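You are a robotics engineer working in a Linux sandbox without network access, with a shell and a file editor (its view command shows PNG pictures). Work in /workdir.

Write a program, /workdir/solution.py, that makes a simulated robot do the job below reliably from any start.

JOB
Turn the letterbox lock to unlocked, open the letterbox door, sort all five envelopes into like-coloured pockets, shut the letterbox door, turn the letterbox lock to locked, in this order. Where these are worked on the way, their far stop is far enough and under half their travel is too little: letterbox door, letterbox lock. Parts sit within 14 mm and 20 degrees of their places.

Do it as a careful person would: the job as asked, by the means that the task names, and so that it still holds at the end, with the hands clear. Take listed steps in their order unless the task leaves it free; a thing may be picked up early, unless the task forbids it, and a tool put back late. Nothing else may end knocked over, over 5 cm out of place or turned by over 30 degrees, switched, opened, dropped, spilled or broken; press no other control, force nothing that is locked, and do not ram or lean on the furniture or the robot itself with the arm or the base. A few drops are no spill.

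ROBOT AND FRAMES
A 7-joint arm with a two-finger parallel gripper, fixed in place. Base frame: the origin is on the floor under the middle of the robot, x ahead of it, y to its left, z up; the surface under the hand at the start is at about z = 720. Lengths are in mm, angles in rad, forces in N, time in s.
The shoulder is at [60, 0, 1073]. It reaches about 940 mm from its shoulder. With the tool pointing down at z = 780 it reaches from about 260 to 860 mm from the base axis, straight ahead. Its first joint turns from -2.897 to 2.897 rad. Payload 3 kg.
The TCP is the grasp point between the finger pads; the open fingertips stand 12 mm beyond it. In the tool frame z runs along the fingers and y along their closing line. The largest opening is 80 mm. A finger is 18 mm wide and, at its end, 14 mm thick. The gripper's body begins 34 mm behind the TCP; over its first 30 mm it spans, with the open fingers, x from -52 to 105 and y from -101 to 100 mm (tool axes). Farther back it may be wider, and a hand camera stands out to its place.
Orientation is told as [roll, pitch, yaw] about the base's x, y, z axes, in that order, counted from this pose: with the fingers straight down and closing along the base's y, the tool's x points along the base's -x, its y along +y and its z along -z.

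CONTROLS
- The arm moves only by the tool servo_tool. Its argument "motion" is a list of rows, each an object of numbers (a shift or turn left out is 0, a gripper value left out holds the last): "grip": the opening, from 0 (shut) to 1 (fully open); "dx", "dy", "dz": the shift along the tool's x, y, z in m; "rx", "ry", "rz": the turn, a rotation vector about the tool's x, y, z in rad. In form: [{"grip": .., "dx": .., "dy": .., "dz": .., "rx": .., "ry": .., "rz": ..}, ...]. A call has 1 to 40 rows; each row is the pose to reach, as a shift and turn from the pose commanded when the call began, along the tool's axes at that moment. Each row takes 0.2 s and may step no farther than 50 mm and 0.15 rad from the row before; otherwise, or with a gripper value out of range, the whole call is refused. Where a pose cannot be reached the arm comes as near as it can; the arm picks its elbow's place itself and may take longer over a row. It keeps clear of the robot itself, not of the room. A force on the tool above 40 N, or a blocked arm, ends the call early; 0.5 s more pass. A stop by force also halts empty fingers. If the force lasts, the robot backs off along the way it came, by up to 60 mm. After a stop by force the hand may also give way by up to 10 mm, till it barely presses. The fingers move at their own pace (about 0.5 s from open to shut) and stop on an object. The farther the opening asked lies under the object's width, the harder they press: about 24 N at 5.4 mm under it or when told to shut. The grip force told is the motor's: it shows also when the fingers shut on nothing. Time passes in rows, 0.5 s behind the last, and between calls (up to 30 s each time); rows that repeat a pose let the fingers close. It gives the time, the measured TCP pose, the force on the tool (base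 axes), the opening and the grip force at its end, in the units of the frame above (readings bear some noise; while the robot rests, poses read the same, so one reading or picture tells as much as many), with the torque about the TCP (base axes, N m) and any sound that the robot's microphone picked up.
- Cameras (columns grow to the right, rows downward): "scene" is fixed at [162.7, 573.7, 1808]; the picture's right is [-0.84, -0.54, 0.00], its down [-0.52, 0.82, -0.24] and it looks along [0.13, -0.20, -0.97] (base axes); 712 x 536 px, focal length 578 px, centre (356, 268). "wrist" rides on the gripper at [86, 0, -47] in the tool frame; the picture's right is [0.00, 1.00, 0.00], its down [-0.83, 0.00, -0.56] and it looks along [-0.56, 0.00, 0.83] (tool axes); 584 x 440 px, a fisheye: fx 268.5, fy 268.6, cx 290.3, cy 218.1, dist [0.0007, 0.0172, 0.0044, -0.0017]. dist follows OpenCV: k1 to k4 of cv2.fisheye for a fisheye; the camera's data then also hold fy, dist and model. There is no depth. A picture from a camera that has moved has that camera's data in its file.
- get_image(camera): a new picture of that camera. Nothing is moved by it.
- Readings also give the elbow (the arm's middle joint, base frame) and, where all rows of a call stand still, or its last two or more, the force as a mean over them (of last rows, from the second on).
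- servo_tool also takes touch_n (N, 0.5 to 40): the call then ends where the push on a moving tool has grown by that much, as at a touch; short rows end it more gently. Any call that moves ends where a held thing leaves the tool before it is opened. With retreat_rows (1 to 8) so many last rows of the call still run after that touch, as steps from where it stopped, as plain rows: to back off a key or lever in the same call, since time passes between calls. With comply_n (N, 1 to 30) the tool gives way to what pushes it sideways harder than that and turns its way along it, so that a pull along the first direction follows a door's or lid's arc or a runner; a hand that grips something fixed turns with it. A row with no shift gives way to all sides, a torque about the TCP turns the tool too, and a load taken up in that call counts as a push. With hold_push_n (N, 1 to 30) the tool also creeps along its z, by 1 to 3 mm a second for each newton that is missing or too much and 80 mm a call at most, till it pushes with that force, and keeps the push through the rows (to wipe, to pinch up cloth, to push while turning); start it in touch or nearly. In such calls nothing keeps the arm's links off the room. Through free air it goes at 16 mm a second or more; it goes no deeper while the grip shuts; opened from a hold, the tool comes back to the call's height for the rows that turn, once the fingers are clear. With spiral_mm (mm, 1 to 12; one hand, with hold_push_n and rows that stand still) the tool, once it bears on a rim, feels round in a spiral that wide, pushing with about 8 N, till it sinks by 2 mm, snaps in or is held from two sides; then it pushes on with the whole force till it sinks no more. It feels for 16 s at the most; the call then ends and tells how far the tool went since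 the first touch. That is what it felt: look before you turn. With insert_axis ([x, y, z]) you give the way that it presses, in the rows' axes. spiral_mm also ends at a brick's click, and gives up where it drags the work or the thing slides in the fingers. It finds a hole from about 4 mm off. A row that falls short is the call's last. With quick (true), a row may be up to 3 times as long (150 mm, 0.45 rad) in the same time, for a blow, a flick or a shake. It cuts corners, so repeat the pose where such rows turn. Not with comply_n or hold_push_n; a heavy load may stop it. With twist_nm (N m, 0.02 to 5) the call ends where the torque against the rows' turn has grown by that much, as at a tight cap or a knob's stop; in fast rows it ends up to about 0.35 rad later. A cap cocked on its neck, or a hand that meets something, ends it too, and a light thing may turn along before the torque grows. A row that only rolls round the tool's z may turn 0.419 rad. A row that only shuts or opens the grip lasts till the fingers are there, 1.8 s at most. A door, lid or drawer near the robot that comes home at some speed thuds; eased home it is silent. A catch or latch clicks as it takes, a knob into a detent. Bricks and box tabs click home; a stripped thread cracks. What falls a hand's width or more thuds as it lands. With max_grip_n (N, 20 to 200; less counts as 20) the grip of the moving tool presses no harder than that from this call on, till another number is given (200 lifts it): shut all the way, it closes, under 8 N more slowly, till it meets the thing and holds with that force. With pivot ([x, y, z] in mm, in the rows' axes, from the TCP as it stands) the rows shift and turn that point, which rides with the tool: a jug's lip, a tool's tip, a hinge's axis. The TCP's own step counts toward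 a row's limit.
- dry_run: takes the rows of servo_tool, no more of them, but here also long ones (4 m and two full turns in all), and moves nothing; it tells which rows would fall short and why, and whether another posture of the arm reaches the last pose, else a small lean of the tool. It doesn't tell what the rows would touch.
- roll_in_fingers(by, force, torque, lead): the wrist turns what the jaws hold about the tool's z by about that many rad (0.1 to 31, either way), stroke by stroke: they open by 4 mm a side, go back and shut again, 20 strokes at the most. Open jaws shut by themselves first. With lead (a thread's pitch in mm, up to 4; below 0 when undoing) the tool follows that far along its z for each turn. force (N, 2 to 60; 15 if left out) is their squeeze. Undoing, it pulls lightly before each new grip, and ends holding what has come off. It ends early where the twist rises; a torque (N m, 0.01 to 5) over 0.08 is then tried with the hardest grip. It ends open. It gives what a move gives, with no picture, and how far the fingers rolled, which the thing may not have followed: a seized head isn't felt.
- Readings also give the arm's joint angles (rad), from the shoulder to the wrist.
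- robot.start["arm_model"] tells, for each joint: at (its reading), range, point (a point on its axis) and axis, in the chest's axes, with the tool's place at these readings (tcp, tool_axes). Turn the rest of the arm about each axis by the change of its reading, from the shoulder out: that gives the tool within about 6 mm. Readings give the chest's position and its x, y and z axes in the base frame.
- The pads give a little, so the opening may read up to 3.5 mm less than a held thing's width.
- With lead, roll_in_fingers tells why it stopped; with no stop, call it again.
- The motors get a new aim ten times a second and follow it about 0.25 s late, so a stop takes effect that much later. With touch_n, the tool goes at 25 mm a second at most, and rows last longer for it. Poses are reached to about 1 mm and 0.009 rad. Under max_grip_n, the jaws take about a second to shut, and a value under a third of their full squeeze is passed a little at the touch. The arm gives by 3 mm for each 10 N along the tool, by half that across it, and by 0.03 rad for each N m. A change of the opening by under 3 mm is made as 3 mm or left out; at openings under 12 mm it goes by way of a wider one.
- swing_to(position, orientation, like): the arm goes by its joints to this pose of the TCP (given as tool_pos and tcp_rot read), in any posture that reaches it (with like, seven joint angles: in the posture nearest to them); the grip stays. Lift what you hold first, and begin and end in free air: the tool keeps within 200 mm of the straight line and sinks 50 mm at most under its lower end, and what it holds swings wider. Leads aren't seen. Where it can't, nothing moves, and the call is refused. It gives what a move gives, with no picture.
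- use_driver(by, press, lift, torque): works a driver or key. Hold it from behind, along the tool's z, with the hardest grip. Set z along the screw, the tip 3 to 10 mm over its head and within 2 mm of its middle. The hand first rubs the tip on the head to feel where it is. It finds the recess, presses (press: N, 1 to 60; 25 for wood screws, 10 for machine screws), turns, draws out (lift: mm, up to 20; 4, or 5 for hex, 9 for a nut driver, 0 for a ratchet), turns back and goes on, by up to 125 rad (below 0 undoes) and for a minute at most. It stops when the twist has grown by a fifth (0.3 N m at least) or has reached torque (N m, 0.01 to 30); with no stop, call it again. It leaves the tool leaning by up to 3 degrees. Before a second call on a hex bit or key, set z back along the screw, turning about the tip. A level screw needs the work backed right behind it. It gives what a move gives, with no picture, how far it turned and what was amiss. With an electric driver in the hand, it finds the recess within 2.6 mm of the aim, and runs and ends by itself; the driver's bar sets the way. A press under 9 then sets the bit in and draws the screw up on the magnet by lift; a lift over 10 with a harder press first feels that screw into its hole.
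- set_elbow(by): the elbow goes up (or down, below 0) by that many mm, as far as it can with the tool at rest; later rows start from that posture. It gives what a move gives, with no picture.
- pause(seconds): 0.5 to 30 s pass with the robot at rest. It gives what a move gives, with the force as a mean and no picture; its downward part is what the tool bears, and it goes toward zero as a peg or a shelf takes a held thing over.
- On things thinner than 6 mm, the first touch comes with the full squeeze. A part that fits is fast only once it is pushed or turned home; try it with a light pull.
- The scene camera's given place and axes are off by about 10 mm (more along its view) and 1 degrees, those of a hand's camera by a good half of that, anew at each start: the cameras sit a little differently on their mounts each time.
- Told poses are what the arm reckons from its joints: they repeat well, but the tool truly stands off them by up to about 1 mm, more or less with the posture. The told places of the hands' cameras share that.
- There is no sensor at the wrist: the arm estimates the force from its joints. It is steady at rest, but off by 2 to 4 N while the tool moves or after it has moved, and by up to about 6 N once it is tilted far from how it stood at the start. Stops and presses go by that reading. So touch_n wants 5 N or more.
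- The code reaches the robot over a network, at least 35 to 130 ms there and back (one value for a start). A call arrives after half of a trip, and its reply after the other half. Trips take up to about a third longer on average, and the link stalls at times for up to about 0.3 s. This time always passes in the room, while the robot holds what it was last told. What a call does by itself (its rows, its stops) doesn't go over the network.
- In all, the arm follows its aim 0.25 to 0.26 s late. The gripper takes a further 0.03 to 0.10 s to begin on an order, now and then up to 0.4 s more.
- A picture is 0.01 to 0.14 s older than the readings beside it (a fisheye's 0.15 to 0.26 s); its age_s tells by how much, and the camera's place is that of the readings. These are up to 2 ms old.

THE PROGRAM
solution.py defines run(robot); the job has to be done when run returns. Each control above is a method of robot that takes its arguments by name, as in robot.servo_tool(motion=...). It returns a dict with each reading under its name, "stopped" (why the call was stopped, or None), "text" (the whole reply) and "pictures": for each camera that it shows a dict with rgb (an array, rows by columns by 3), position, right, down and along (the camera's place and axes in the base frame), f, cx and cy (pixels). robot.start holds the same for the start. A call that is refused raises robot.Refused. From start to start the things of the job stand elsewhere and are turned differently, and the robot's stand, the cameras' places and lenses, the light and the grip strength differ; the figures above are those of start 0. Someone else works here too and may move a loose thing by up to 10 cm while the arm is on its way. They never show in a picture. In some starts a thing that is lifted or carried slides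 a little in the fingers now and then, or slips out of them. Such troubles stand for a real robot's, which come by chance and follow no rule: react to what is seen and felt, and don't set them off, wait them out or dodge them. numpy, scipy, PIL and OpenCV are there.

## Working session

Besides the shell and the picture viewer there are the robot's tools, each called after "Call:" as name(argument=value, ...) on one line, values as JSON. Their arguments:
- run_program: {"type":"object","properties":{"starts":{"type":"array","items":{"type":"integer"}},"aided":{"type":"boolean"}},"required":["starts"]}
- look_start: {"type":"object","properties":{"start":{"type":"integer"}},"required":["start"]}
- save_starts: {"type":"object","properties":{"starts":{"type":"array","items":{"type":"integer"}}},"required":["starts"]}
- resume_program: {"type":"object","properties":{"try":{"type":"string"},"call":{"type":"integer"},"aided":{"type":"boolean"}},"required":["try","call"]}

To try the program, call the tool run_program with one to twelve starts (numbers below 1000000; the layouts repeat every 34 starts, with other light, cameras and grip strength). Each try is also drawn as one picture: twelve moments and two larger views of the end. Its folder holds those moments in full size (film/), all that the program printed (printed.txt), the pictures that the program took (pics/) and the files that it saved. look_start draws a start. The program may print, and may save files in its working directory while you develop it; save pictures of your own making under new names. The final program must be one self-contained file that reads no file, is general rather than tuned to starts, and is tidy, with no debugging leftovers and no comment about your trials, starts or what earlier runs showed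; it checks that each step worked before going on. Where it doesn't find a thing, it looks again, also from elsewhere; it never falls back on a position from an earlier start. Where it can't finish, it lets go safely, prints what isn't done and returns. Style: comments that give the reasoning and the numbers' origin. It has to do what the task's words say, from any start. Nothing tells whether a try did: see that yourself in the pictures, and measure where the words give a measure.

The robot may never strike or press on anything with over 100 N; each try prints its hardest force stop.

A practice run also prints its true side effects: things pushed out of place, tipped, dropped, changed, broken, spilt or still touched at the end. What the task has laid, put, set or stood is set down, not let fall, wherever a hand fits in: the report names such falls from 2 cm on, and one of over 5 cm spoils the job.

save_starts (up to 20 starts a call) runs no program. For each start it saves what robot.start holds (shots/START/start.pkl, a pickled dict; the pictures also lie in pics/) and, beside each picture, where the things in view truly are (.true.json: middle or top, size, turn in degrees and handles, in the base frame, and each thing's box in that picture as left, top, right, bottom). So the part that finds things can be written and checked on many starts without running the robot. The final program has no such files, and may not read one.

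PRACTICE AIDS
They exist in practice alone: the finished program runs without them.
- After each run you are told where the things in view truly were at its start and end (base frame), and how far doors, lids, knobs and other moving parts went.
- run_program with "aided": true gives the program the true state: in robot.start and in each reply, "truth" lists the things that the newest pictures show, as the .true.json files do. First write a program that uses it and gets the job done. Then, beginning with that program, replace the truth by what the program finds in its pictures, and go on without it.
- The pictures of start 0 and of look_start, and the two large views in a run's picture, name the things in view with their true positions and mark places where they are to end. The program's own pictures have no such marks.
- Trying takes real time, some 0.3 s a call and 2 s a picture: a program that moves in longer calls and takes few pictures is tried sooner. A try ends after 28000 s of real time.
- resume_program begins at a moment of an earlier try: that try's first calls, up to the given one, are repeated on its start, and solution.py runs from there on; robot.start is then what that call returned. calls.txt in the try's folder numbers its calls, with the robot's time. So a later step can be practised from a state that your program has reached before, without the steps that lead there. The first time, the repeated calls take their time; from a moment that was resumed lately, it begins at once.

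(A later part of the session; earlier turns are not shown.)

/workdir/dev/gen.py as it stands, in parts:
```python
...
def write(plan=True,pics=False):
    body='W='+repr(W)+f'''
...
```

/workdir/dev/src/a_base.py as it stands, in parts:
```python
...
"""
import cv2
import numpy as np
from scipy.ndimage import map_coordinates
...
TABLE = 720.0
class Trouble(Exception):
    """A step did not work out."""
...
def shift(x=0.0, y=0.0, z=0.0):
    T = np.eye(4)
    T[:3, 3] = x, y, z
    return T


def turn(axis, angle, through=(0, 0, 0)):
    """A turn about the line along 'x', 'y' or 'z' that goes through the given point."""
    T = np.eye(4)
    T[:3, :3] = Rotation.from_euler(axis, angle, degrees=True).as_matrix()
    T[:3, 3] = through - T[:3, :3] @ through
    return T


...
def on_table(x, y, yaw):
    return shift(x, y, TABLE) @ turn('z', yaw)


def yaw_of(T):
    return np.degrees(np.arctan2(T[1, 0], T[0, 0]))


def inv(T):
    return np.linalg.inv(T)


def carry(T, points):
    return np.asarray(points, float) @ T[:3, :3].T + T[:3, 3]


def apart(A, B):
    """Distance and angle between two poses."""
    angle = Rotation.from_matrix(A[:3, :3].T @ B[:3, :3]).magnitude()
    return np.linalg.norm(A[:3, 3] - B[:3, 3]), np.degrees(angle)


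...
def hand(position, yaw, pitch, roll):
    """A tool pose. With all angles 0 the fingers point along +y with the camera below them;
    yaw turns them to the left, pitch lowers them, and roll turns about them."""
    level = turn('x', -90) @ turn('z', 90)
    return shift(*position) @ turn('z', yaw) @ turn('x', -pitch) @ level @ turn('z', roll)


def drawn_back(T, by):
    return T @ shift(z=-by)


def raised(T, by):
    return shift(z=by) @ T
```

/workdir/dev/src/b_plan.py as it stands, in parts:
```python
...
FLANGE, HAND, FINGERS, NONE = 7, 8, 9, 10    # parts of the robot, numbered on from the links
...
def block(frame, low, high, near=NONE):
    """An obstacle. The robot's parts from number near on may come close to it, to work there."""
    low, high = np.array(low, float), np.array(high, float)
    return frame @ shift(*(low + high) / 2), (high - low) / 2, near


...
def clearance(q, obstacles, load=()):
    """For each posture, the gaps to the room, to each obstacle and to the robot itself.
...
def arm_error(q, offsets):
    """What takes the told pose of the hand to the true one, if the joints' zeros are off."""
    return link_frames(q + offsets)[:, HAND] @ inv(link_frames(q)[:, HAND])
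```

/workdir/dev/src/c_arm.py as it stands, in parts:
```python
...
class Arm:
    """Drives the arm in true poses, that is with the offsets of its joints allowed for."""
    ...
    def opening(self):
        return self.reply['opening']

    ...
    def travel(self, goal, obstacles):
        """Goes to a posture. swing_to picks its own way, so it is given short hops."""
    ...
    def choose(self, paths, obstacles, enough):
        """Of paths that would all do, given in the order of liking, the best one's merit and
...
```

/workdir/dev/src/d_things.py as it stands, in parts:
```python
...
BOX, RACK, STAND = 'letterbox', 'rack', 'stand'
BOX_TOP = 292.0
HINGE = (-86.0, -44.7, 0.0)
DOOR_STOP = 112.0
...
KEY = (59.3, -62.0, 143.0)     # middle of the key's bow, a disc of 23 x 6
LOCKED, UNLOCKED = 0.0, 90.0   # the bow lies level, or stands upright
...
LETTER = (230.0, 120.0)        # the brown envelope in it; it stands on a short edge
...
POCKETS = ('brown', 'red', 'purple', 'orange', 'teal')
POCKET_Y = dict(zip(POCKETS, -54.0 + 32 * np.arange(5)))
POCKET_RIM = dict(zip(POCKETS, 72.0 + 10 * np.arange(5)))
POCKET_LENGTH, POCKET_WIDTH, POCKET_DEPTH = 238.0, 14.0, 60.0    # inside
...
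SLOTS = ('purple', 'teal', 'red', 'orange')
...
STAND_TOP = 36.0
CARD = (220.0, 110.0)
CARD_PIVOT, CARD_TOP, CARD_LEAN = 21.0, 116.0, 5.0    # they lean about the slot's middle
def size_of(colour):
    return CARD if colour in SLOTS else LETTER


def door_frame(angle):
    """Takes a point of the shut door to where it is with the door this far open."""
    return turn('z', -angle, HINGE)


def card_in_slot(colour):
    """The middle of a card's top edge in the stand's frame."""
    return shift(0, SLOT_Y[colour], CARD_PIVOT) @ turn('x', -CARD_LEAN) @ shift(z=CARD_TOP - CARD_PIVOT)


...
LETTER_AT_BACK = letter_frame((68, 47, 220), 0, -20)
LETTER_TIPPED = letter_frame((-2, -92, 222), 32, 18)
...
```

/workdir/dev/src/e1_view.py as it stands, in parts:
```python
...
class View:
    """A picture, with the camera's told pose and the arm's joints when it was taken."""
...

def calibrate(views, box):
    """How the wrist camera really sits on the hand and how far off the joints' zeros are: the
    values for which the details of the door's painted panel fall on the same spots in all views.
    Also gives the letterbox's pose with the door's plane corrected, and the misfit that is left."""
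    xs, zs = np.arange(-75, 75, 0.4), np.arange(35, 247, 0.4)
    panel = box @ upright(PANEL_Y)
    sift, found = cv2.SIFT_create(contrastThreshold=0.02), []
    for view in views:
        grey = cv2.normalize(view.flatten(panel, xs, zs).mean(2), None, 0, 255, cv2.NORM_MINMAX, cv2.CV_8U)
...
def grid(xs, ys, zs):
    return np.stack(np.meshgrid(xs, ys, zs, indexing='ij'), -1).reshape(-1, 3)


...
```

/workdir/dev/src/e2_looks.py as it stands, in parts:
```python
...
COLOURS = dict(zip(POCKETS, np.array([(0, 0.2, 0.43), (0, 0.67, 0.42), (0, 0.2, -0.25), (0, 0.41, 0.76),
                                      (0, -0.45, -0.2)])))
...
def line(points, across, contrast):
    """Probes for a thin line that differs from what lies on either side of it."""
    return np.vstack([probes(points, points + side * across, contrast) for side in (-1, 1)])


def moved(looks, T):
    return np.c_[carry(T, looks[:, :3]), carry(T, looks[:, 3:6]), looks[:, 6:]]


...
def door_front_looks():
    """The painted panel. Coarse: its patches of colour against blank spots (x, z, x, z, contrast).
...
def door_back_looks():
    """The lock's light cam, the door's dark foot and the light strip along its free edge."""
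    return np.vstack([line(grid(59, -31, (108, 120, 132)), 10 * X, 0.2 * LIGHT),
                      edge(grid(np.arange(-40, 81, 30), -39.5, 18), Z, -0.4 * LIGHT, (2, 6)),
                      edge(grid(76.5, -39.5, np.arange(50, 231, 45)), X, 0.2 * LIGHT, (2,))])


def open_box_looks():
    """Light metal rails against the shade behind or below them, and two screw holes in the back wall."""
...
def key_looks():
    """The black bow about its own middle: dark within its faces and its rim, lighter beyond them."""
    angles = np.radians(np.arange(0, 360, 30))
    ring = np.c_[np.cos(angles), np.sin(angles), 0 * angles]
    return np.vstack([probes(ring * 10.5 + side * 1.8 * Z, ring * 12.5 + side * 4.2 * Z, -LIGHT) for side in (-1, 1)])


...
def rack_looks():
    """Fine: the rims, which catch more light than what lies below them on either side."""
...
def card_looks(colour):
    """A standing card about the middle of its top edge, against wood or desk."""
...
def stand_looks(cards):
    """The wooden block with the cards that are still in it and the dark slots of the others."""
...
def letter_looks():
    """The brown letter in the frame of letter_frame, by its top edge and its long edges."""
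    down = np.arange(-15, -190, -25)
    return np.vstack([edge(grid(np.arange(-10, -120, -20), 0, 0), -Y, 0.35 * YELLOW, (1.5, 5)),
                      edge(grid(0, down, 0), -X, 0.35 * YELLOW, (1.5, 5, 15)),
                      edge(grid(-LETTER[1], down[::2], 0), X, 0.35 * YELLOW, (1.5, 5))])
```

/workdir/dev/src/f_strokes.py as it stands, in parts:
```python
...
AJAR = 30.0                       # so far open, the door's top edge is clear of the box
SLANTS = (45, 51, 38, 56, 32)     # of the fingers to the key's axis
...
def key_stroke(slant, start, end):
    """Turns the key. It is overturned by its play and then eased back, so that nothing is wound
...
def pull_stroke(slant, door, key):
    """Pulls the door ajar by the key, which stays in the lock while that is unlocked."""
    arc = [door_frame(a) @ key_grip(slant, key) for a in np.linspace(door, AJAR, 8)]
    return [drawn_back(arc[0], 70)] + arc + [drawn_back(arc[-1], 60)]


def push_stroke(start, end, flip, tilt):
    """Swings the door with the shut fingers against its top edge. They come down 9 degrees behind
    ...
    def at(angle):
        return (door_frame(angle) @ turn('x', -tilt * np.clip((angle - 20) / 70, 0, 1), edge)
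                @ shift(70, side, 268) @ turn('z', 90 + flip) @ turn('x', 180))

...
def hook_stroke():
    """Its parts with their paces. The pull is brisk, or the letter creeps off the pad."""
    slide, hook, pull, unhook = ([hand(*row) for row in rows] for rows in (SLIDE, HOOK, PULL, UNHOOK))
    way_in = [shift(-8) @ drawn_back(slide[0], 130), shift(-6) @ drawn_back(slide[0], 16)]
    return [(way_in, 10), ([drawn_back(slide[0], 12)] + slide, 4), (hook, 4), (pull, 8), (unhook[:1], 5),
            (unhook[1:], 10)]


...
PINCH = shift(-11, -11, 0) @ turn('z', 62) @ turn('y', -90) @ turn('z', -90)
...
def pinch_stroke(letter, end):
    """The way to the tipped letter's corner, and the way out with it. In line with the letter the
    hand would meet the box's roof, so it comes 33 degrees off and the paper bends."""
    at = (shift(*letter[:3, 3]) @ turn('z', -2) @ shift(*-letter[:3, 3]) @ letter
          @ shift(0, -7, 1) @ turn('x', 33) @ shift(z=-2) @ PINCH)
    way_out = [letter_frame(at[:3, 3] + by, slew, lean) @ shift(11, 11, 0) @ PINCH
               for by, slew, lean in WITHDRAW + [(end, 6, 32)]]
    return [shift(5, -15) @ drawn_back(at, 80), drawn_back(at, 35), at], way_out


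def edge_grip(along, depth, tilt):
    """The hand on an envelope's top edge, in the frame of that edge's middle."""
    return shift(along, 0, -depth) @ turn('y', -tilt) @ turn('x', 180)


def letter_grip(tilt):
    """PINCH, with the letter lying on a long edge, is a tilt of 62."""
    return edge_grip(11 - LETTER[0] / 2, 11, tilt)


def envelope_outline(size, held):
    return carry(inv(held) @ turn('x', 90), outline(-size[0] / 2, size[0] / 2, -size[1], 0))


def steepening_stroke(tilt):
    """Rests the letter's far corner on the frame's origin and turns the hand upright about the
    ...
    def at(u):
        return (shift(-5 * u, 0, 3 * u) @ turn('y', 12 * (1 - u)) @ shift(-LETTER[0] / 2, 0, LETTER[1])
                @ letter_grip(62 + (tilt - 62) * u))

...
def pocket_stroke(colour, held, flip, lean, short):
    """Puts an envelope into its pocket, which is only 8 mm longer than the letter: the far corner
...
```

```bash
cd /workdir/dev; python - <<'E'
s=open('src/f_strokes.py').read()
s=s.replace("""    at = (shift(*letter[:3, 3]) @ turn('z', -2) @ shift(*-letter[:3, 3]) @ letter
          @ shift(0, -7, 1) @ turn('x', 33) @ shift(z=-2) @ PINCH)
""","""    at = turn('z', -2, letter[:3, 3]) @ letter @ shift(0, -7, 1) @ turn('x', 33) @ shift(z=-2) @ PINCH
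""")
open('src/f_strokes.py','w').write(s)
E
rm src/f_job.py src/z_aided.py; cat > src/g_job.py <<'E'


# ------------------------------------------------------------------ the job

# Where to look from: for the whole desk azimuth and pitch, for the letterbox a pose of the hand.
DESK_VIEWS = ((50, 72), (10, 78), (30, 90), (70, 72), (-20, 78), (35, 62))
FRONT_VIEWS = (((10, -170, 245), 0, 52, 0), ((70, -165, 245), 25, 52, 0), ((20, -220, 290), 5, 52, 0))
# The calibration needs the door seen with the wrist turned every way.
DOOR_VIEWS = (((90, -150, 240), 35, 52, 0), ((20, -170, 250), -20, 45, -75), ((0, -140, 230), 0, 50, -40),
              ((-90, -150, 240), -35, 52, 0), ((0, -140, 230), 0, 50, 40), ((-20, -170, 250), 20, 45, 75),
              ((0, -200, 270), 0, 38, 180))
# Ratings that count as a find: above what chance gives in a search of the whole desk, or nearby.
FOUND = {BOX: 0.82, RACK: 0.8, STAND: 0.72}
SEEN = {BOX: 0.52, RACK: 0.36, STAND: 0.36}
LETTER_TILTS = (20, 0, 35, 48)


class Job:
    def __init__(self, robot):
        self.robot, self.arm = robot, Arm(robot)
        self.mount = np.eye(4)           # from the wrist camera's told pose to its true one
        self.at = {}                     # the frames of the letterbox, the rack and the stand
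        self.door, self.key = 0.0, LOCKED
        self.letter = LETTER_AT_BACK     # in the letterbox's frame
        self.untaken = list(POCKETS)     # envelopes that are still in the stand or the letterbox
        self.in_rack = []
        self.side = None                 # the way that the envelopes are to lean in the rack
        self.held = None                 # the hand in the frame of the held envelope's top edge

    # -------------------------------------------------------------- getting about

    def obstacles(self, *worked):
        """With things to be worked on named, the hand or its fingers may come close to those."""
        def near(name, part):
            return part if name in worked else NONE

        box, rack, stand = self.at[BOX], self.at[RACK], self.at[STAND]
        out = [block(shift(), (-2000, -2000, 0), (2000, 2000, TABLE + (0 if worked else 50)),
                     FINGERS if worked else NONE),    # on the way, stay above small things on the desk
               block(box, (-108, -50, 0), (108, 50, BOX_TOP), near(BOX, FLANGE)),
               block(rack, (-128, -86, 0), (128, 86, 10), near(RACK, FINGERS)),
               block(stand, (-118, -58, 0), (118, 58, STAND_TOP), near(STAND, FINGERS))]
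        if 'door' not in worked:    # its leaf, the hood behind its slot, and its lock
            out += [block(box @ door_frame(self.door), low, high, near(BOX, FLANGE)) for low, high in (
                ((-92, -50, 14), (92, -39, 278)), ((-92, -50, 245), (92, -24, 278)), ((47, -74, 100), (71, -20, 155)))]
        for colour, y, rim in zip(POCKETS, POCKET_Y.values(), POCKET_RIM.values()):
            out.append(block(rack, (-124, y - 10, 0), (124, y + 10, rim), near(RACK, FINGERS)))
            if colour in self.in_rack:
                out.append(block(rack @ shift(0, y, rim - POCKET_DEPTH / 2) @ turn('x', -11 * self.side), (-115, -4, 0),
                                 (115, 4, size_of(colour)[1] - POCKET_DEPTH / 2), near(RACK, FINGERS)))
        for colour in self.untaken:
            out.append(block(stand @ card_in_slot(colour), (-111, -3, -CARD[1]), (111, 3, 0), near(STAND, FINGERS))
                       if colour in SLOTS else
                       block(box @ self.letter, (-LETTER[1], -LETTER[0], -2), (0, 0, 2), near(BOX, FLANGE)))
        return out

    def enter(self, name, strokes, *worked, enough=3.5):
        """Goes to the start of the best of these strokes, given in a thing's frame; gives its index."""
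        _, i, q = self.arm.choose([self.at[name] @ np.array(s) for s in strokes], self.obstacles(*worked), enough)
        if q is None:
            raise Trouble('the %s is out of reach' % name)
        self.arm.travel(q, self.obstacles())
        return i

    def move(self, name, poses, step, **options):
        return self.arm.move(self.at[name] @ np.array(poses), step, **options)

    # -------------------------------------------------------------- looking

    def look(self):
        """The arm follows 0.26 s late and a picture is up to 0.26 s old, hence the pause."""
        self.arm.reply = self.robot.pause(seconds=0.7)
        view = View(self.robot.get_image(camera='wrist')['pictures']['wrist'], self.arm.joints)
        view.pose = self.arm.error @ view.told @ self.mount
        return view

    def looks(self, name):
        if name == BOX:
            return door_front_looks() if self.door < 60 else open_box_looks()
        return rack_looks() if name == RACK else stand_looks([c for c in SLOTS if c in self.untaken])

    def survey(self):
        """Finds the three things anywhere on the desk, from above the tallest of them."""
        arm = self.arm
        arm.move([raised(arm.pose, max(0, TABLE + BOX_TOP + 140 - arm.pose[2, 3]))])
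        low = [block(shift(), (-2000, -2000, 0), (2000, 2000, TABLE + BOX_TOP + 18))]
        best = dict.fromkeys(FOUND, 0)
        for n, (azimuth, pitch) in enumerate(DESK_VIEWS):
            q = arm.choose([[turn('z', azimuth - 90) @ hand((0, 400, 1200), 0, pitch, 0)]], low, 0)[2]
            if q is None:
                continue
            arm.travel(q, low)
            view = self.look()
            for name in best:
                frame, rating = fit([view], self.looks(name)[0], on_table(550, 300, 0), (350, 550, 0, 0, 0, 180), 150000)
                if rating > best[name]:
                    self.at[name], best[name] = frame, rating
            missing = [name for name in best if best[name] < FOUND[name]]
            if n and not missing:
                return
        raise Trouble('not found: the ' + ', the '.join(missing))

    def calibrate(self):
        """The camera is told to within 8 mm only, and the strokes on the letterbox need 2."""
        arm = self.arm
        arm.grip(80)
        views = []
        for pose in FRONT_VIEWS[:1] + DOOR_VIEWS:
            q = arm.choose([[self.at[BOX] @ hand(*pose)]], self.obstacles(), 0)[2]
            if q is not None:
                arm.travel(q, self.obstacles())
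                views.append(self.look())
                if len(views) == 1:
                    self.at[BOX] = fit(views, self.looks(BOX)[0], self.at[BOX], (120, 120, 0, 0, 0, 30), 30000)[0]
        self.mount, arm.offsets, box, misfit = calibration(views, self.at[BOX])
        for view in views:
            view.pose = arm_error(view.joints, arm.offsets)[0] @ view.told @ self.mount
        self.at[BOX], rating = fit(views, self.looks(BOX)[1], box, (25, 0, 4, 0, 0, 0), 1000)
        if misfit > 0.5 or rating < SEEN[BOX]:
            raise Trouble('the pictures of the letterbox door disagree')

    def find_things(self):
        self.survey()
        self.calibrate()
        self.locate(RACK)
        self.locate(STAND)

    def measure(self, name, *views):
        """Corrects a thing's frame by these pictures; gives by how much its ends have moved."""
        was = self.at[name]
        by_panel = name == BOX and self.door < 60
        frame, rating = track(views, self.looks(name), was @ door_frame(self.door * by_panel))
        if rating < SEEN[name]:
            raise Trouble('the %s is not seen' % name)
        if by_panel:
            # With the hinge where it was, a panel at another angle is the door's doing, not the box's.
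            angle = yaw_of(inv(frame) @ was)
            if np.linalg.norm(carry(frame, HINGE) - carry(was, HINGE)) < 8 and abs(angle - self.door) > 4:
                self.door = max(angle, 0.0)
            frame = frame @ door_frame(-self.door)
        self.at[name] = frame
        ends = grid((-110, 110), 0, 0)
        return np.linalg.norm(carry(frame, ends) - carry(was, ends), axis=1).max()

    def confirm(self, name, *views):
        """The last look before a stroke. A thing that has been moved needs a new plan."""
        if self.measure(name, *views) > 15:
            raise Trouble('the %s has been moved' % name)

    def locate(self, name):
        """Measures a thing from where it is seen best, or else from elsewhere; gives the picture."""
        if name == BOX:
            places = [[door_frame(self.door * (self.door < 60)) @ hand(*pose)] for pose in FRONT_VIEWS]
        else:
            height = 380 if len(self.arm.load) else 280
            places = [[turn('z', yaw + flip) @ hand((0, -back, height), 0, pitch, 0)
                       for pitch, back in ((90, 30), (75, 80), (60, 130)) for flip in (0, 180)] for yaw in (90, 50, 130)]
        if not len(self.arm.load):
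            self.arm.grip(80)    # open fingers hide least
        for poses in places:
            q = self.arm.choose([[self.at[name] @ T] for T in poses], self.obstacles(), 3.6)[2]
            if q is not None:
                self.arm.travel(q, self.obstacles())
                view = self.look()
                with suppress(Trouble):
                    self.measure(name, view)
                    return view
        raise Trouble('the %s is not seen' % name)

    # -------------------------------------------------------------- key and door

    def see_key(self):
        """From in front of the key: measures the door by its panel, and the key's angle."""
        self.arm.grip(80)
        view = self.look()
        self.confirm(BOX, view)
        home = self.at[BOX] @ door_frame(self.door) @ shift(*KEY)
        key, rating = fit([view], key_looks(), home @ turn('y', 45), (3, 3, 3, 0, 70, 0))
        if rating < 0.6:
            raise Trouble('the key is not seen in its place')
        normal = (inv(home) @ key)[:3, 2]
        self.key = np.degrees(np.arctan2(normal[0], normal[2]))

    def work_key(self, stroke):
        self.arm.grip(24)
        self.move(BOX, stroke[:2], 8)
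        self.arm.grip(0)
        if not 3 < self.arm.opening < 9:    # the bow is 6 thick, and the pads give a little
            raise Trouble('the fingers did not get the key by its faces')
        self.move(BOX, stroke[2:-1], 5)
        self.arm.grip(24)
        self.move(BOX, stroke[-1:], 8)

    def set_lock(self, target):
        """In one stroke or, where the wrist runs out of travel, in two."""
        self.locate(BOX)
        for _ in range(4):
            ends = (target, 45) if abs(target - self.key) > 70 else (target,)
            options = [(slant, end) for end in ends for slant in SLANTS]
            slant, end = options[self.enter(BOX, [key_stroke(s, self.key, e) for s, e in options], BOX, enough=3.3)]
            self.see_key()
            if self.door > 0:
                self.swing_door(0)
                continue
            self.work_key(key_stroke(slant, self.key, end))
            self.see_key()
            if abs(self.key - target) < 6:
                return
        raise Trouble('the key stays at %.0f degrees' % self.key)

    def open_door(self):
        if self.door < AJAR - 10:
            slant = SLANTS[self.enter(BOX, [pull_stroke(s, self.door, self.key) for s in SLANTS], BOX, enough=3.3)]
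            self.see_key()
            self.work_key(pull_stroke(slant, self.door, self.key))
            self.door = AJAR
            self.see_key()
            if self.door < AJAR - 10:
                raise Trouble('the door did not follow the key')
        self.swing_door(DOOR_STOP)

    def swing_door(self, target):
        """Pushes the door to one of its stops, aiming a degree past it, and sees that it is there."""
        for _ in range(3):
            end = target + np.sign(target - self.door)
            strokes = [push_stroke(self.door, end, flip, tilt) for tilt in (0, 10, 20) for flip in (0, 180)]
            self.arm.grip(0)
            stroke = strokes[self.enter(BOX, strokes, BOX, 'door')]
            self.move(BOX, stroke[:2], 12)
            self.move(BOX, stroke[2:-4], 8)
            self.move(BOX, stroke[-4:-1], 3)    # eased home
            self.move(BOX, stroke[-1:], 20)
            self.door = target
            view = self.locate(BOX)
            if target:
                door, rating = fit([view], door_back_looks(), self.at[BOX] @ door_frame(90), (0, 0, 0, 0, 0, 25), 300, HINGE)
                if rating < 0.33:
                    raise Trouble('the open door is not seen')
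                self.door = yaw_of(inv(door) @ self.at[BOX])
            if abs(self.door - target) < 3:
                self.door = target
                return
        raise Trouble('the door stays at %.0f degrees' % self.door)

    # -------------------------------------------------------------- taking the envelopes

    def check_hold(self, colour):
        """The letter is so thin that the pads' give can hide it from the reading of the opening."""
        looks = line(grid((0, 10), 0, (18, 24, 30)), 12 * Y, 0.6 * COLOURS[colour])
        if self.arm.opening < 0.1 and fit([self.look()], looks, self.arm.pose, (0, 3, 0, 6, 0, 0), 200)[1] < 0.7:
            self.arm.load = ()
            raise Trouble('it is not in the fingers')

    def take_card(self, colour):
        arm = self.arm

        def strokes(card, held):
            return [[drawn_back(T, 140), drawn_back(T, 30), T, drawn_back(T, 40), drawn_back(T, 150)]
                    for T in (card @ held, card @ turn('z', 180) @ held)]

        # By the middle of its top edge, unless the arm reaches the slot or the pocket badly so.
        best, held = 0, None
        for along in (0, -45, 45, -85, 85):
            grip = edge_grip(along, 8, 0)
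            merit = min(arm.choose(strokes(self.at[STAND] @ card_in_slot(colour), grip), self.obstacles(STAND), 3.6)[0],
                        self.best_way_in(colour, [grip])[0]) - abs(along) / 200
            if merit > best:
                best, held = merit, grip
            if merit > 3:
                break
        if held is None:
            raise Trouble('its slot or its pocket is out of reach')
        arm.grip(18)    # leaves 8 mm to this card and as much to the next ones
        which = self.enter(STAND, strokes(card_in_slot(colour), held), STAND, enough=9)
        view = self.look()
        self.confirm(STAND, view)
        card, rating = fit([view], card_looks(colour), self.at[STAND] @ card_in_slot(colour), (0, 0, 0, 16, 0, 1),
                           500, (0, 0, CARD_PIVOT - CARD_TOP))
        if rating < 0.5:
            raise Trouble('it is not seen in its slot')
        stroke = strokes(card, held)[which]
        arm.move(stroke[:2], 20)
        if arm.move(stroke[2:3], 5, touch_n=10):
            raise Trouble('the fingers came down on something')
        arm.grip(0)
        self.check_hold(colour)
        arm.move(stroke[3:4], 8)
        arm.move(stroke[4:], 20)
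        self.check_hold(colour)
        self.untaken.remove(colour)
        self.held, arm.load = held, envelope_outline(CARD, held)

    def see_letter(self, *views):
        """Measures the letter in the box; gives whether it is tipped."""
        fits = [fit(views, letter_looks(), self.at[BOX] @ T, spread, 6000, (-LETTER[1] / 2, -LETTER[0] / 2, 0))
                for T, spread in ((LETTER_AT_BACK, (45, 5, 10, 5, 8, 4)), (LETTER_TIPPED, (12, 5, 10, 6, 8, 4)))]
        letter, rating = max(fits, key=lambda found: found[1])
        if rating < 0.5:
            raise Trouble('it is not seen standing in the letterbox')
        self.letter = inv(self.at[BOX]) @ letter
        return letter is fits[1][0]

    def take_letter(self):
        arm = self.arm
        views = [self.locate(BOX)]
        if not self.see_letter(*views):
            parts = hook_stroke()
            self.enter(BOX, [[T for poses, _ in parts for T in poses]], BOX)
            self.confirm(BOX, views[0], self.look())
            self.letter = LETTER_TIPPED
            for poses, step in parts:
                self.move(BOX, poses, step)
            views = [self.look(), self.locate(BOX)]
            if not self.see_letter(*views):
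                raise Trouble('it has fallen back')
        ends = ((80, -140, 130), (120, -135, 150), (60, -140, 60))
        end = ends[self.enter(BOX, [sum(pinch_stroke(self.letter, end), []) for end in ends], BOX, enough=3.3)]
        if not self.see_letter(*views, self.look()):
            raise Trouble('it has fallen back')
        way_in, way_out = pinch_stroke(self.letter, end)
        arm.grip(64)    # any wider, and the outer finger meets the door
        self.move(BOX, way_in[:2], 10)
        self.move(BOX, way_in[2:], 4)
        arm.grip(14)
        arm.grip(0)
        self.move(BOX, way_out[:5], 6)
        self.move(BOX, way_out[5:], 15)
        self.check_hold('brown')
        self.untaken.remove('brown')
        self.held = None
        arm.load = envelope_outline(LETTER, letter_grip(62))

    def steepen_grip(self):
        """Held as it comes out of the box, the letter would bring the hand down on the rack."""
        arm = self.arm
        load, arm.load = arm.load, ()
        try:
            tilt = LETTER_TILTS[self.best_way_in('brown', [letter_grip(t) for t in LETTER_TILTS])[1] or 0]
            # The corner rests between two slots of the empty stand, which gives the wrist room.
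            strokes = [turn('z', yaw) @ shift(30, 0, STAND_TOP) @ np.array(steepening_stroke(tilt))
                       for yaw in (20, 160, -20, -160, 50, 130, -50, -130)]
            _, i, q = arm.choose([self.at[STAND] @ s for s in strokes], self.obstacles('desk'), 3.6)
        finally:
            arm.load = load
        if q is None:
            raise Trouble('the stand is out of reach')
        arm.travel(q, self.obstacles())
        self.confirm(STAND, self.look())
        stroke = strokes[i]
        self.move(STAND, [stroke[0], raised(stroke[1], 25)], 15)
        self.move(STAND, stroke[1:-1], 5)
        self.held, arm.load = letter_grip(tilt), envelope_outline(LETTER, letter_grip(tilt))
        self.move(STAND, stroke[-1:], 12)

    # -------------------------------------------------------------- into the rack

    def best_way_in(self, colour, grips):
        """The merit, the grip's index and the last arguments of pocket_stroke that suit the arm best."""
        best = (0, None, None)
        for short in (0, 16, 32):
            ways = [(flip, self.side * lean, short) for lean in (7, 10, 12.5) for flip in (0, 180)]
            for n, held in enumerate(grips):
                strokes = [self.at[RACK] @ np.array(pocket_stroke(colour, held, *way)) for way in ways]
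                merit, i, _ = self.arm.choose(strokes, self.obstacles(RACK), 3.4)
                if merit - short / 40 > best[0]:
                    best = (merit - short / 40, n, ways[i])
                if merit > 3.4:
                    break
            if best[0] > 2.2:
                break
        return best

    def choose_side(self):
        """All envelopes lean the same way: the one that leaves the letter, which is last, most room."""
        self.in_rack, merits = list(SLOTS), {}
        for self.side in (-1, 1):
            merits[self.side] = self.best_way_in('brown', [letter_grip(t) for t in LETTER_TILTS])[0]
            if merits[self.side] > 2.6:
                break
        self.in_rack, self.side = [], max(merits, key=merits.get)

    def place(self, colour):
        arm = self.arm
        way = self.best_way_in(colour, [self.held])[2]
        if way is None:
            raise Trouble('its pocket is out of reach')
        stroke = pocket_stroke(colour, self.held, *way)
        self.enter(RACK, [stroke], RACK)
        # The envelope hides much of the rack, so this picture only tells whether that has been moved.
        frame, rating = track([self.look()], self.looks(RACK), self.at[RACK])
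        if rating > SEEN[RACK] and apart(frame, self.at[RACK])[0] > 15:
            self.locate(RACK)
            raise Trouble('the rack has been moved')
        self.check_hold(colour)
        # If it catches on an end of the pocket, it has slid in the fingers: try it either way along.
        for along in (0, 7, -7):
            poses = self.at[RACK] @ shift(along * np.cos(np.radians(way[0]))) @ np.array(stroke)
            arm.move(poses[1:2], 15)
            if not arm.move(poses[2:-2], 4, touch_n=10):
                arm.move(poses[-2:-1], 4, touch_n=8)
            if arm.pose[2, 3] < poses[-2][2, 3] + 12:
                break
            self.lift(45)
        else:
            raise Trouble('it does not go into its pocket')
        arm.load = ()
        self.in_rack.append(colour)
        arm.grip(10)    # no wider, or the fingers push the envelopes beside it
        arm.move([drawn_back(arm.pose, 30)], 8)
        arm.move(poses[-1:], 25)

    def in_pocket(self, colour):
        """Seen from above, the far top corner of a sorted envelope stands out past its pocket's end."""
        view = self.locate(RACK)
        length, height = size_of(colour)
        far = -np.sign((inv(self.at[RACK]) @ view.pose)[0, 3])
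        looks = line(grid(far * (length / 2 - np.array([3, 7, 11, 15])), 0, height - POCKET_DEPTH / 2 - np.array([2, 6])),
                     8 * Y, 0.6 * COLOURS[colour])
        middle = self.at[RACK] @ shift(0, POCKET_Y[colour], POCKET_RIM[colour] - POCKET_DEPTH / 2)
        return fit([view], looks, middle @ turn('x', -5 * self.side), (5, 0, 0, 10, 0, 0), 300)[1] > 0.55

    def sort(self, colour):
        """Goes on from wherever an earlier attempt has left this envelope."""
        if self.side is None:
            self.choose_side()
        if colour in self.untaken:
            self.take_card(colour) if colour in SLOTS else self.take_letter()
        if len(self.arm.load):
            if self.held is None:
                self.steepen_grip()
            self.place(colour)
        if not self.in_pocket(colour):
            raise Trouble('it is not seen in its pocket')

    # -------------------------------------------------------------- when a step fails

    def lift(self, by):
        """Takes the held envelope up in its own plane, which is square to the tool's y."""
        normal = self.arm.pose[:3, 1]
        self.arm.move([shift(*by * (Z - normal[2] * normal)) @ self.arm.pose], 8)

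    def back_off(self):
        """Gets the hand out into free air, the way its fingers point."""
        arm = self.arm
        if not len(arm.load) and arm.opening < 20:
            arm.grip(arm.opening + 12)
        for _ in range(3):
            if len(self.at) < 3 or clearance(arm.joints, self.obstacles(), arm.load)[0, 1:-2].min() > 20:
                return
            self.lift(45) if len(arm.load) else arm.move([drawn_back(arm.pose, 45)], 8)

    def put_down(self):
        """Lowers an envelope that can't be sorted till it touches, and only then lets go."""
        arm = self.arm
        if len(arm.load):
            arm.move([raised(arm.pose, TABLE - carry(arm.pose, arm.load)[:, 2].min())], 5, touch_n=6)
            arm.load = ()
            self.back_off()

    def attempt(self, step, *arguments):
        """Gives None once the step has worked, or else what went wrong the last time."""
        for _ in range(4):
            try:
                return step(*arguments)
            except (Trouble, self.robot.Refused) as trouble:
                reason = str(trouble)
            with suppress(Trouble, self.robot.Refused):
                self.back_off()
        with suppress(Trouble, self.robot.Refused):
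            self.put_down()
        return reason


def run(robot):
    job = Job(robot)
    # The pockets are filled from the low side up, so that each envelope leans over ones already in.
    # The letter is last, because it needs the empty stand to be turned on.
    steps = [('find the things', job.find_things), ('unlock the letterbox', job.set_lock, UNLOCKED),
             ('open the door', job.open_door)]
    steps += [('sort the %s envelope' % colour, job.sort, colour) for colour in POCKETS[1:] + POCKETS[:1]]
    steps += [('shut the door', job.swing_door, 0), ('lock the letterbox', job.set_lock, LOCKED)]
    for n, (what, step, *arguments) in enumerate(steps):
        reason = job.attempt(step, *arguments)
        if reason:
            print('Not done: %s (%s).' % (what, reason))
            # One envelope gone astray holds up nothing else, unless it is still in the door's way.
            if step != job.sort or arguments == ['brown'] and 'brown' in job.untaken:
                print('Not begun: %s.' % (', '.join(later[0] for later in steps[n + 1:]) or 'nothing'))
                return
E
python - <<'E'
s=open('src/a_base.py').read()
s=s.replace('import cv2\n','from contextlib import suppress\n\nimport cv2\n',1)
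open('src/a_base.py','w').write(s)
s=open('src/e1_view.py').read()
s=s.replace('def calibrate(views, box):','def calibration(views, box):')
open('src/e1_view.py','w').write(s)
E
cat > src/z_debug.py <<'E'


# ---------------- debug wrapper (practice only)
import pickle,sys,time,traceback
TRUTH={};N=[0];J=[None]
np.set_printoptions(precision=1,suppress=True,linewidth=200)
def log(*a): print(*a,file=open('log.txt','a'))
def _upd(r):
    tr=r.get('truth')
    if tr:
        for t in (tr['things'] if isinstance(tr,dict) else tr): TRUTH[t['name']]=t
def caller(k=2):
    return '.'.join(f.name for f in traceback.extract_stack() if f.name not in('caller','attempt','run','w','_look','<module>','_run','sort','find_things') and 'solution' in f.filename)
def state():
    t=TRUTH;b=t.get('letterbox',{})
    return f"t{J[0].arm.reply['time_s']:.0f} op{J[0].arm.opening} box{b.get('centre')} {b.get('yaw')} {b.get('tilt')} door {t.get('letterbox door',{}).get('now')} lock {t.get('letterbox lock',{}).get('now')}"
class Spy:
    def __init__(s,r): s.r=r;s.start=r.start;s.Refused=r.Refused;_upd(r.start)
    def __getattr__(s,n):
        def f(**k):
            try: r=getattr(s.r,n)(**k)
            except s.r.Refused as e: log('REFUSED',n,str(e)[:150]);raise
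            _upd(r)
            if r.get('stopped'): log('STOP',caller(),r['stopped'][:100],r.get('wrist_force'),r.get('tool_pos'))
            if r.get('sound'): log('SOUND',caller(),r['sound'])
            if n=='get_image': s.pic=dict(r['pictures'][k['camera']])
            return r
        return f
_lk=Job.look
def _look(s):
    v=_lk(s);p=s.robot.pic;tag=caller().replace('.','-').replace('_','');im=p.pop('rgb');n=f'v{N[0]:02d}_{tag}_wrist';N[0]+=1
    p.update(T=s.arm.told,q=s.arm.joints,opening=s.arm.opening,truth=dict(TRUTH),pose=v.pose,at=dict(s.at),hand=s.arm.pose,door=s.door,untaken=list(s.untaken),side=s.side)
    cv2.imwrite(n+'.png',im[...,::-1]);pickle.dump(p,open(n+'.pkl','wb'));log('look',n[:-6],state());return v
Job.look=_look
LAST=[0]
_fit=fit
def fit(*a,**k):
    r=_fit(*a,**k);LAST[0]=r[1]
    if sys._getframe(1).f_code.co_name not in('track','<genexpr>'): log('  fit',sys._getframe(1).f_code.co_name,round(r[1],2))
    return r
_track=track
def track(*a,**k):
    r=_track(*a,**k);LAST[0]=r[1]
    if sys._getframe(1).f_code.co_name=='place': log('  placetrack',round(r[1],2),np.round(apart(r[0],a[2]),1))
    return r
def terr(s,name):
    b=TRUTH.get({BOX:'letterbox',RACK:'sorting rack',STAND:'letter stand'}[name])
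    if not b or name not in s.at: return ''
    D=inv(on_table(*b['centre'][:2],b['yaw']))@s.at[name];return f'err{D[:3,3]} {yaw_of(D):.1f}'
def lerr(s):
    e=TRUTH.get('brown envelope')
    if not e: return ''
    return f"corner{s.letter[:3,3]} err{(inv(s.at[BOX]@s.letter@shift(-60,-115))@[*e['centre'],1])[:3]} tilt {e['tilt']} lean {np.degrees(np.arcsin(-s.letter[2,2])):.1f} slew {np.degrees(np.arctan2(-s.letter[0,2],-s.letter[1,2])):.1f}"
def wrap(name,after):
    f=getattr(Job,name)
    def w(s,*a,**k):
        try: r=f(s,*a,**k)
        except Trouble as e:
            if not getattr(e,'said',0): e.said=1;log('TROUBLE',caller(),name,e,round(LAST[0],2));print('TROUBLE',caller(),name,e,round(LAST[0],2))
            raise
        if after: log('  '+name,after(s,r,*a))
        return r
    setattr(Job,name,w)
wrap('measure',lambda s,r,n,*a:f'{n} q{LAST[0]:.2f} moved {r:.1f} {terr(s,n)} door {s.door:.1f}')
wrap('survey',lambda s,r:[terr(s,n) for n in s.at])
wrap('calibrate',lambda s,r:f'{terr(s,BOX)} mount{s.mount[:3,3]} offs{np.degrees(s.arm.offsets)*10}')
wrap('see_key',lambda s,r:f'key {s.key:.1f}')
wrap('see_letter',lambda s,r,*a:f'{r} {lerr(s)}')
wrap('work_key',lambda s,r,*a:state());wrap('swing_door',lambda s,r,*a:state());wrap('choose_side',lambda s,r:s.side)
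wrap('enter',lambda s,r,*a:f'{caller()} {r}')
for n in 'set_lock open_door take_card take_letter steepen_grip place sort locate confirm check_hold back_off put_down'.split(): wrap(n,None)
_bw=Job.best_way_in
def bw(s,*a):
    r=_bw(s,*a)
    if sys._getframe(1).f_code.co_name!='take_card': log('  way',a[0],round(r[0],1),r[1:])
    return r
Job.best_way_in=bw
_in=Job.__init__
def init(s,robot): J[0]=s;_in(s,robot)
Job.__init__=init
_run=run
def run(robot):
    t=time.process_time();_run(Spy(robot));log('END',state(),'cpu',round(time.process_time()-t))
E
cat > build.sh <<'E'
#!/bin/bash
# build.sh [debug]
cd /workdir/dev/src; cat a_base.py b_plan.py c_arm.py d_things.py e1_view.py e2_looks.py f_strokes.py g_job.py ${1:+z_debug.py} > /workdir/solution.py
python -m py_compile /workdir/solution.py
E
./build.sh debug
```

```text
(no output)
```

Call:
run_program(starts=[22], aided=true)

```text
start 22: the program ran to its end; ended at 563 s after 339 calls; force stops 0; side effects: none; picture: runs/031_start22/film.png
truly, at the start (base frame, mm): letterbox lock middle [460.0, 592.0, 863.0], turned to 0.0 degrees (shut 0.0, open 90.0); letterbox door middle [395.0, 610.0, 858.0], turned to 0.0 degrees (shut 0.0, open 112.0); sorting rack middle [636.0, 482.0, 776.0], turned 78.0 degrees; brown envelope middle [422.0, 656.0, 832.0], turned -112.0 degrees; red envelope middle [505.0, 275.0, 781.0], turned -40.0 degrees; purple envelope middle [464.0, 226.0, 781.0], turned -40.0 degrees; orange envelope middle [525.0, 299.0, 781.0], turned -40.0 degrees; teal envelope middle [484.0, 250.0, 781.0], turned -40.0 degrees; black key middle [447.0, 580.0, 863.0], turned 68.0 degrees; letter stand middle [493.0, 260.0, 738.0], turned -40.0 degrees; letterbox middle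 [412.0, 651.0, 866.0], turned -22.0 degrees
truly, at the end (base frame, mm): letterbox lock middle [459.0, 592.0, 863.0], turned to 1.4 degrees (shut 0.0, open 90.0); letterbox door middle [395.0, 614.0, 858.0], turned to 0.0 degrees (shut 0.0, open 112.0); sorting rack middle [636.0, 482.0, 776.0], turned 78.0 degrees; brown envelope middle [695.0, 471.0, 791.0], turned 78.0 degrees; red envelope middle [663.0, 480.0, 796.0], turned 78.0 degrees; purple envelope middle [631.0, 484.0, 806.0], turned -102.0 degrees; orange envelope middle [600.0, 491.0, 816.0], turned -102.0 degrees; teal envelope middle [568.0, 497.0, 826.0], turned -102.0 degrees; black key middle [445.0, 581.0, 863.0], turned 65.0 degrees; letterbox middle [414.0, 654.0, 866.0], turned -25.0 degrees; letter stand middle [494.0, 262.0, 738.0], turned -39.0 degrees
truly, parts that move: letterbox lock turns from 0 (shut) to 90 (open) degrees: 0 at the start, 0 to 88.5 on the way, 1.4 at the end; letterbox door turns from 0 (shut) to 112 (open) degrees: 0 at the start, 0 to 112 on the way, 0 at the end; letter scale tare button slides from 0 (shut) to 2 (open) mm: -0 at the start, -0 to -0 on the way, -0 at the end
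```

```bash
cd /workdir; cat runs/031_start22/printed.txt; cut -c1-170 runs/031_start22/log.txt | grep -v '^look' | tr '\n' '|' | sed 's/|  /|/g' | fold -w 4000
```

```text
  fit survey 0.95|fit survey 0.95|fit survey 0.96|fit survey 0.8|fit survey 0.94|fit survey 0.96|survey ['err[-0.4 -7.8  0. ] -2.6', 'err[-14.6  11.2   0. ] -2.9', 'err[-7.4 -7.2  0. ] -3.0']|fit calibrate 0.95|fit calibrate 0.82|calibrate err[-0.9  0.3  0.4] 0.1 mount[ 2.6  3.3 -5.6] offs[ 0.   0.6 -0.2  0.7  1.6  0.7  0. ]|measure rack q0.80 moved 23.0 err[1.7 1.6 0. ] 0.6 door 0.0|measure stand q0.47 moved 14.0 err[-0.4 -1.8  0. ] 0.5 door 0.0|measure letterbox q0.88 moved 1.1 err[-0.7  1.1  0.4] -0.0 door 0.0|enter set_lock.<lambda> 0|measure letterbox q0.63 moved 5.8 err[ 0.3 -0.2  0.4] -2.4 door 0.0|fit see_key 0.84|see_key key -1.8|work_key t136 op23.8 box[414.0, 654.0, 866.0] -24.0 0 door 0.6 lock 88.5|measure letterbox q0.76 moved 3.0 err[-0.1 -1.   0.4] -0.2 door 0.0|fit see_key 0.81|see_key key 90.8|enter open_door.<lambda> 0|measure letterbox q0.81 moved 0.9 err[-0.6 -1.6  0.4] -0.3 door 0.0|fit see_key 0.78|see_key key 88.2|work_key t162 op23.8 box[413.0, 654.0, 866.0] -24.0 0 door 30.3 lock 88.5|measure letterbox q0.63 moved 1.9 err[ 0.4 -1.8  0.4] -0.9 door 30.0|fit see_key 0.81|see_key key 89.1|enter open_door.swing_door.<lambda> 0|measure letterbox q0.86 moved 3.2 err[-0.   1.3  0.4] 0.6 door 112.0|fit swing_door 0.78|swing_door t209 op80.0 box[413.0, 653.0, 866.0] -25.0 0 door 112.0 lock 88.5|way brown 3.5 (2, (0, -12.5, 0))|choose_side -1|enter take_card.<lambda> 1|measure stand q0.51 moved 1.1 err[-1.4 -1.5  0. ] 0.6 door 112.0|fit take_card 0.72|way red 3.7 (0, (180, -7, 0))|enter place.<lambda> 0|placetrack 0.6 [0.8 0. ]|measure rack q0.67 moved 0.9 err[0.8 1.6 0. ] 0.5 door 112.0|fit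 in_pocket 0.98|enter take_card.<lambda> 0|measure stand q0.59 moved 1.0 err[-0.9 -1.5  0. ] 0.1 door 112.0|fit take_card 0.7|way purple 4.0 (0, (180, -7, 0))|enter place.<lambda> 0|placetrack 0.49 [2.3 0.1]|measure rack q0.60 moved 0.9 err[0.5 0.9 0. ] 0.4 door 112.0|fit in_pocket 0.95|enter take_card.<lambda> 0|measure stand q0.74 moved 3.1 err[0.  0.8 0. ] 0.4 door 112.0|fit take_card 0.82|way orange 4.0 (0, (180, -7, 0))|enter place.<lambda> 0|placetrack 0.38 [1.7 0.3]|measure rack q0.58 moved 0.6 err[0.8 1.2 0. ] 0.3 door 112.0|fit in_pocket 0.87|enter take_card.<lambda> 0|measure stand q0.86 moved 2.2 err[-0.4 -0.8  0. ] -0.3 door 112.0|fit take_card 0.75|way teal 4.0 (0, (180, -7, 0))|enter place.<lambda> 0|placetrack 0.27 [2.6 0.4]|measure rack q0.50 moved 0.5 err[0.6 0.8 0. ] 0.3 door 112.0|fit in_pocket 0.92|measure letterbox q0.89 moved 0.8 err[-0.1  1.6  0.4] 0.4 door 112.0|fit see_letter 0.88|fit see_letter 0.2|see_letter False corner[ 67.7  34.8 221.9] err[-0.1  1.2 -6.3] tilt 70 lean -18.9 slew 2.4|enter take_letter.<lambda> 0|measure letterbox q0.84 moved 2.4 err[-0.6  0.6  0.4] -0.3 door 112.0|measure letterbox q0.68 moved 2.5 err[-0.9 -0.7  0.4] -0.0 door 112.0|fit see_letter 0.26|fit see_letter 0.77|see_letter True corner[  0.4 -91.7 224.9] err[-1.  -2.8  0.4] tilt 108 lean 17.6 slew 32.1|enter take_letter.<lambda> 0|fit see_letter 0.2|fit see_letter 0.74|see_letter True corner[  0.2 -92.3 223.5] err[-1.2 -1.6 -0.2] tilt 108 lean 17.7 slew 32.5|way brown 3.5 (2, (0, -12.5, 0))|measure stand q0.87 moved 1.0 err[-1.4 -0.8  0. ] -0.3 door 112.0|way brown 3.5 (0, (0, -12.5, 0))|enter place.<lambda> 0|placetrack 0.38 [3.5 0.5]|measure rack q0.50 moved 0.6 err[0.9 1.  0. ] 0.5 door 112.0|fit in_pocket 0.98|enter swing_door.<lambda> 0|measure letterbox q0.87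 moved 1.9 err[-1.2 -0.6  0.4] 0.2 door 0.0|swing_door t533 op80.0 box[413.0, 654.0, 866.0] -25.0 0 door 0.0 lock 88.5|measure letterbox q0.88 moved 0.3 err[-1.  -0.4  0.4] 0.2 door 0.0|enter set_lock.<lambda> 0|measure letterbox q0.80 moved 0.8 err[-0.9 -0.8  0.4] 0.1 door 0.0|fit see_key 0.81|see_key key 88.6|work_key t560 op23.8 box[414.0, 654.0, 866.0] -25.0 0 door 0.0 lock 1.4|measure letterbox q0.62 moved 3.5 err[-0.4 -1.1  0.4] -1.5 door 0.0|fit see_key 0.83|see_key key -0.2|END t563 op80.0 box[414.0, 654.0, 866.0] -25.0 0 door 0.0 lock 1.4 cpu 39|
```

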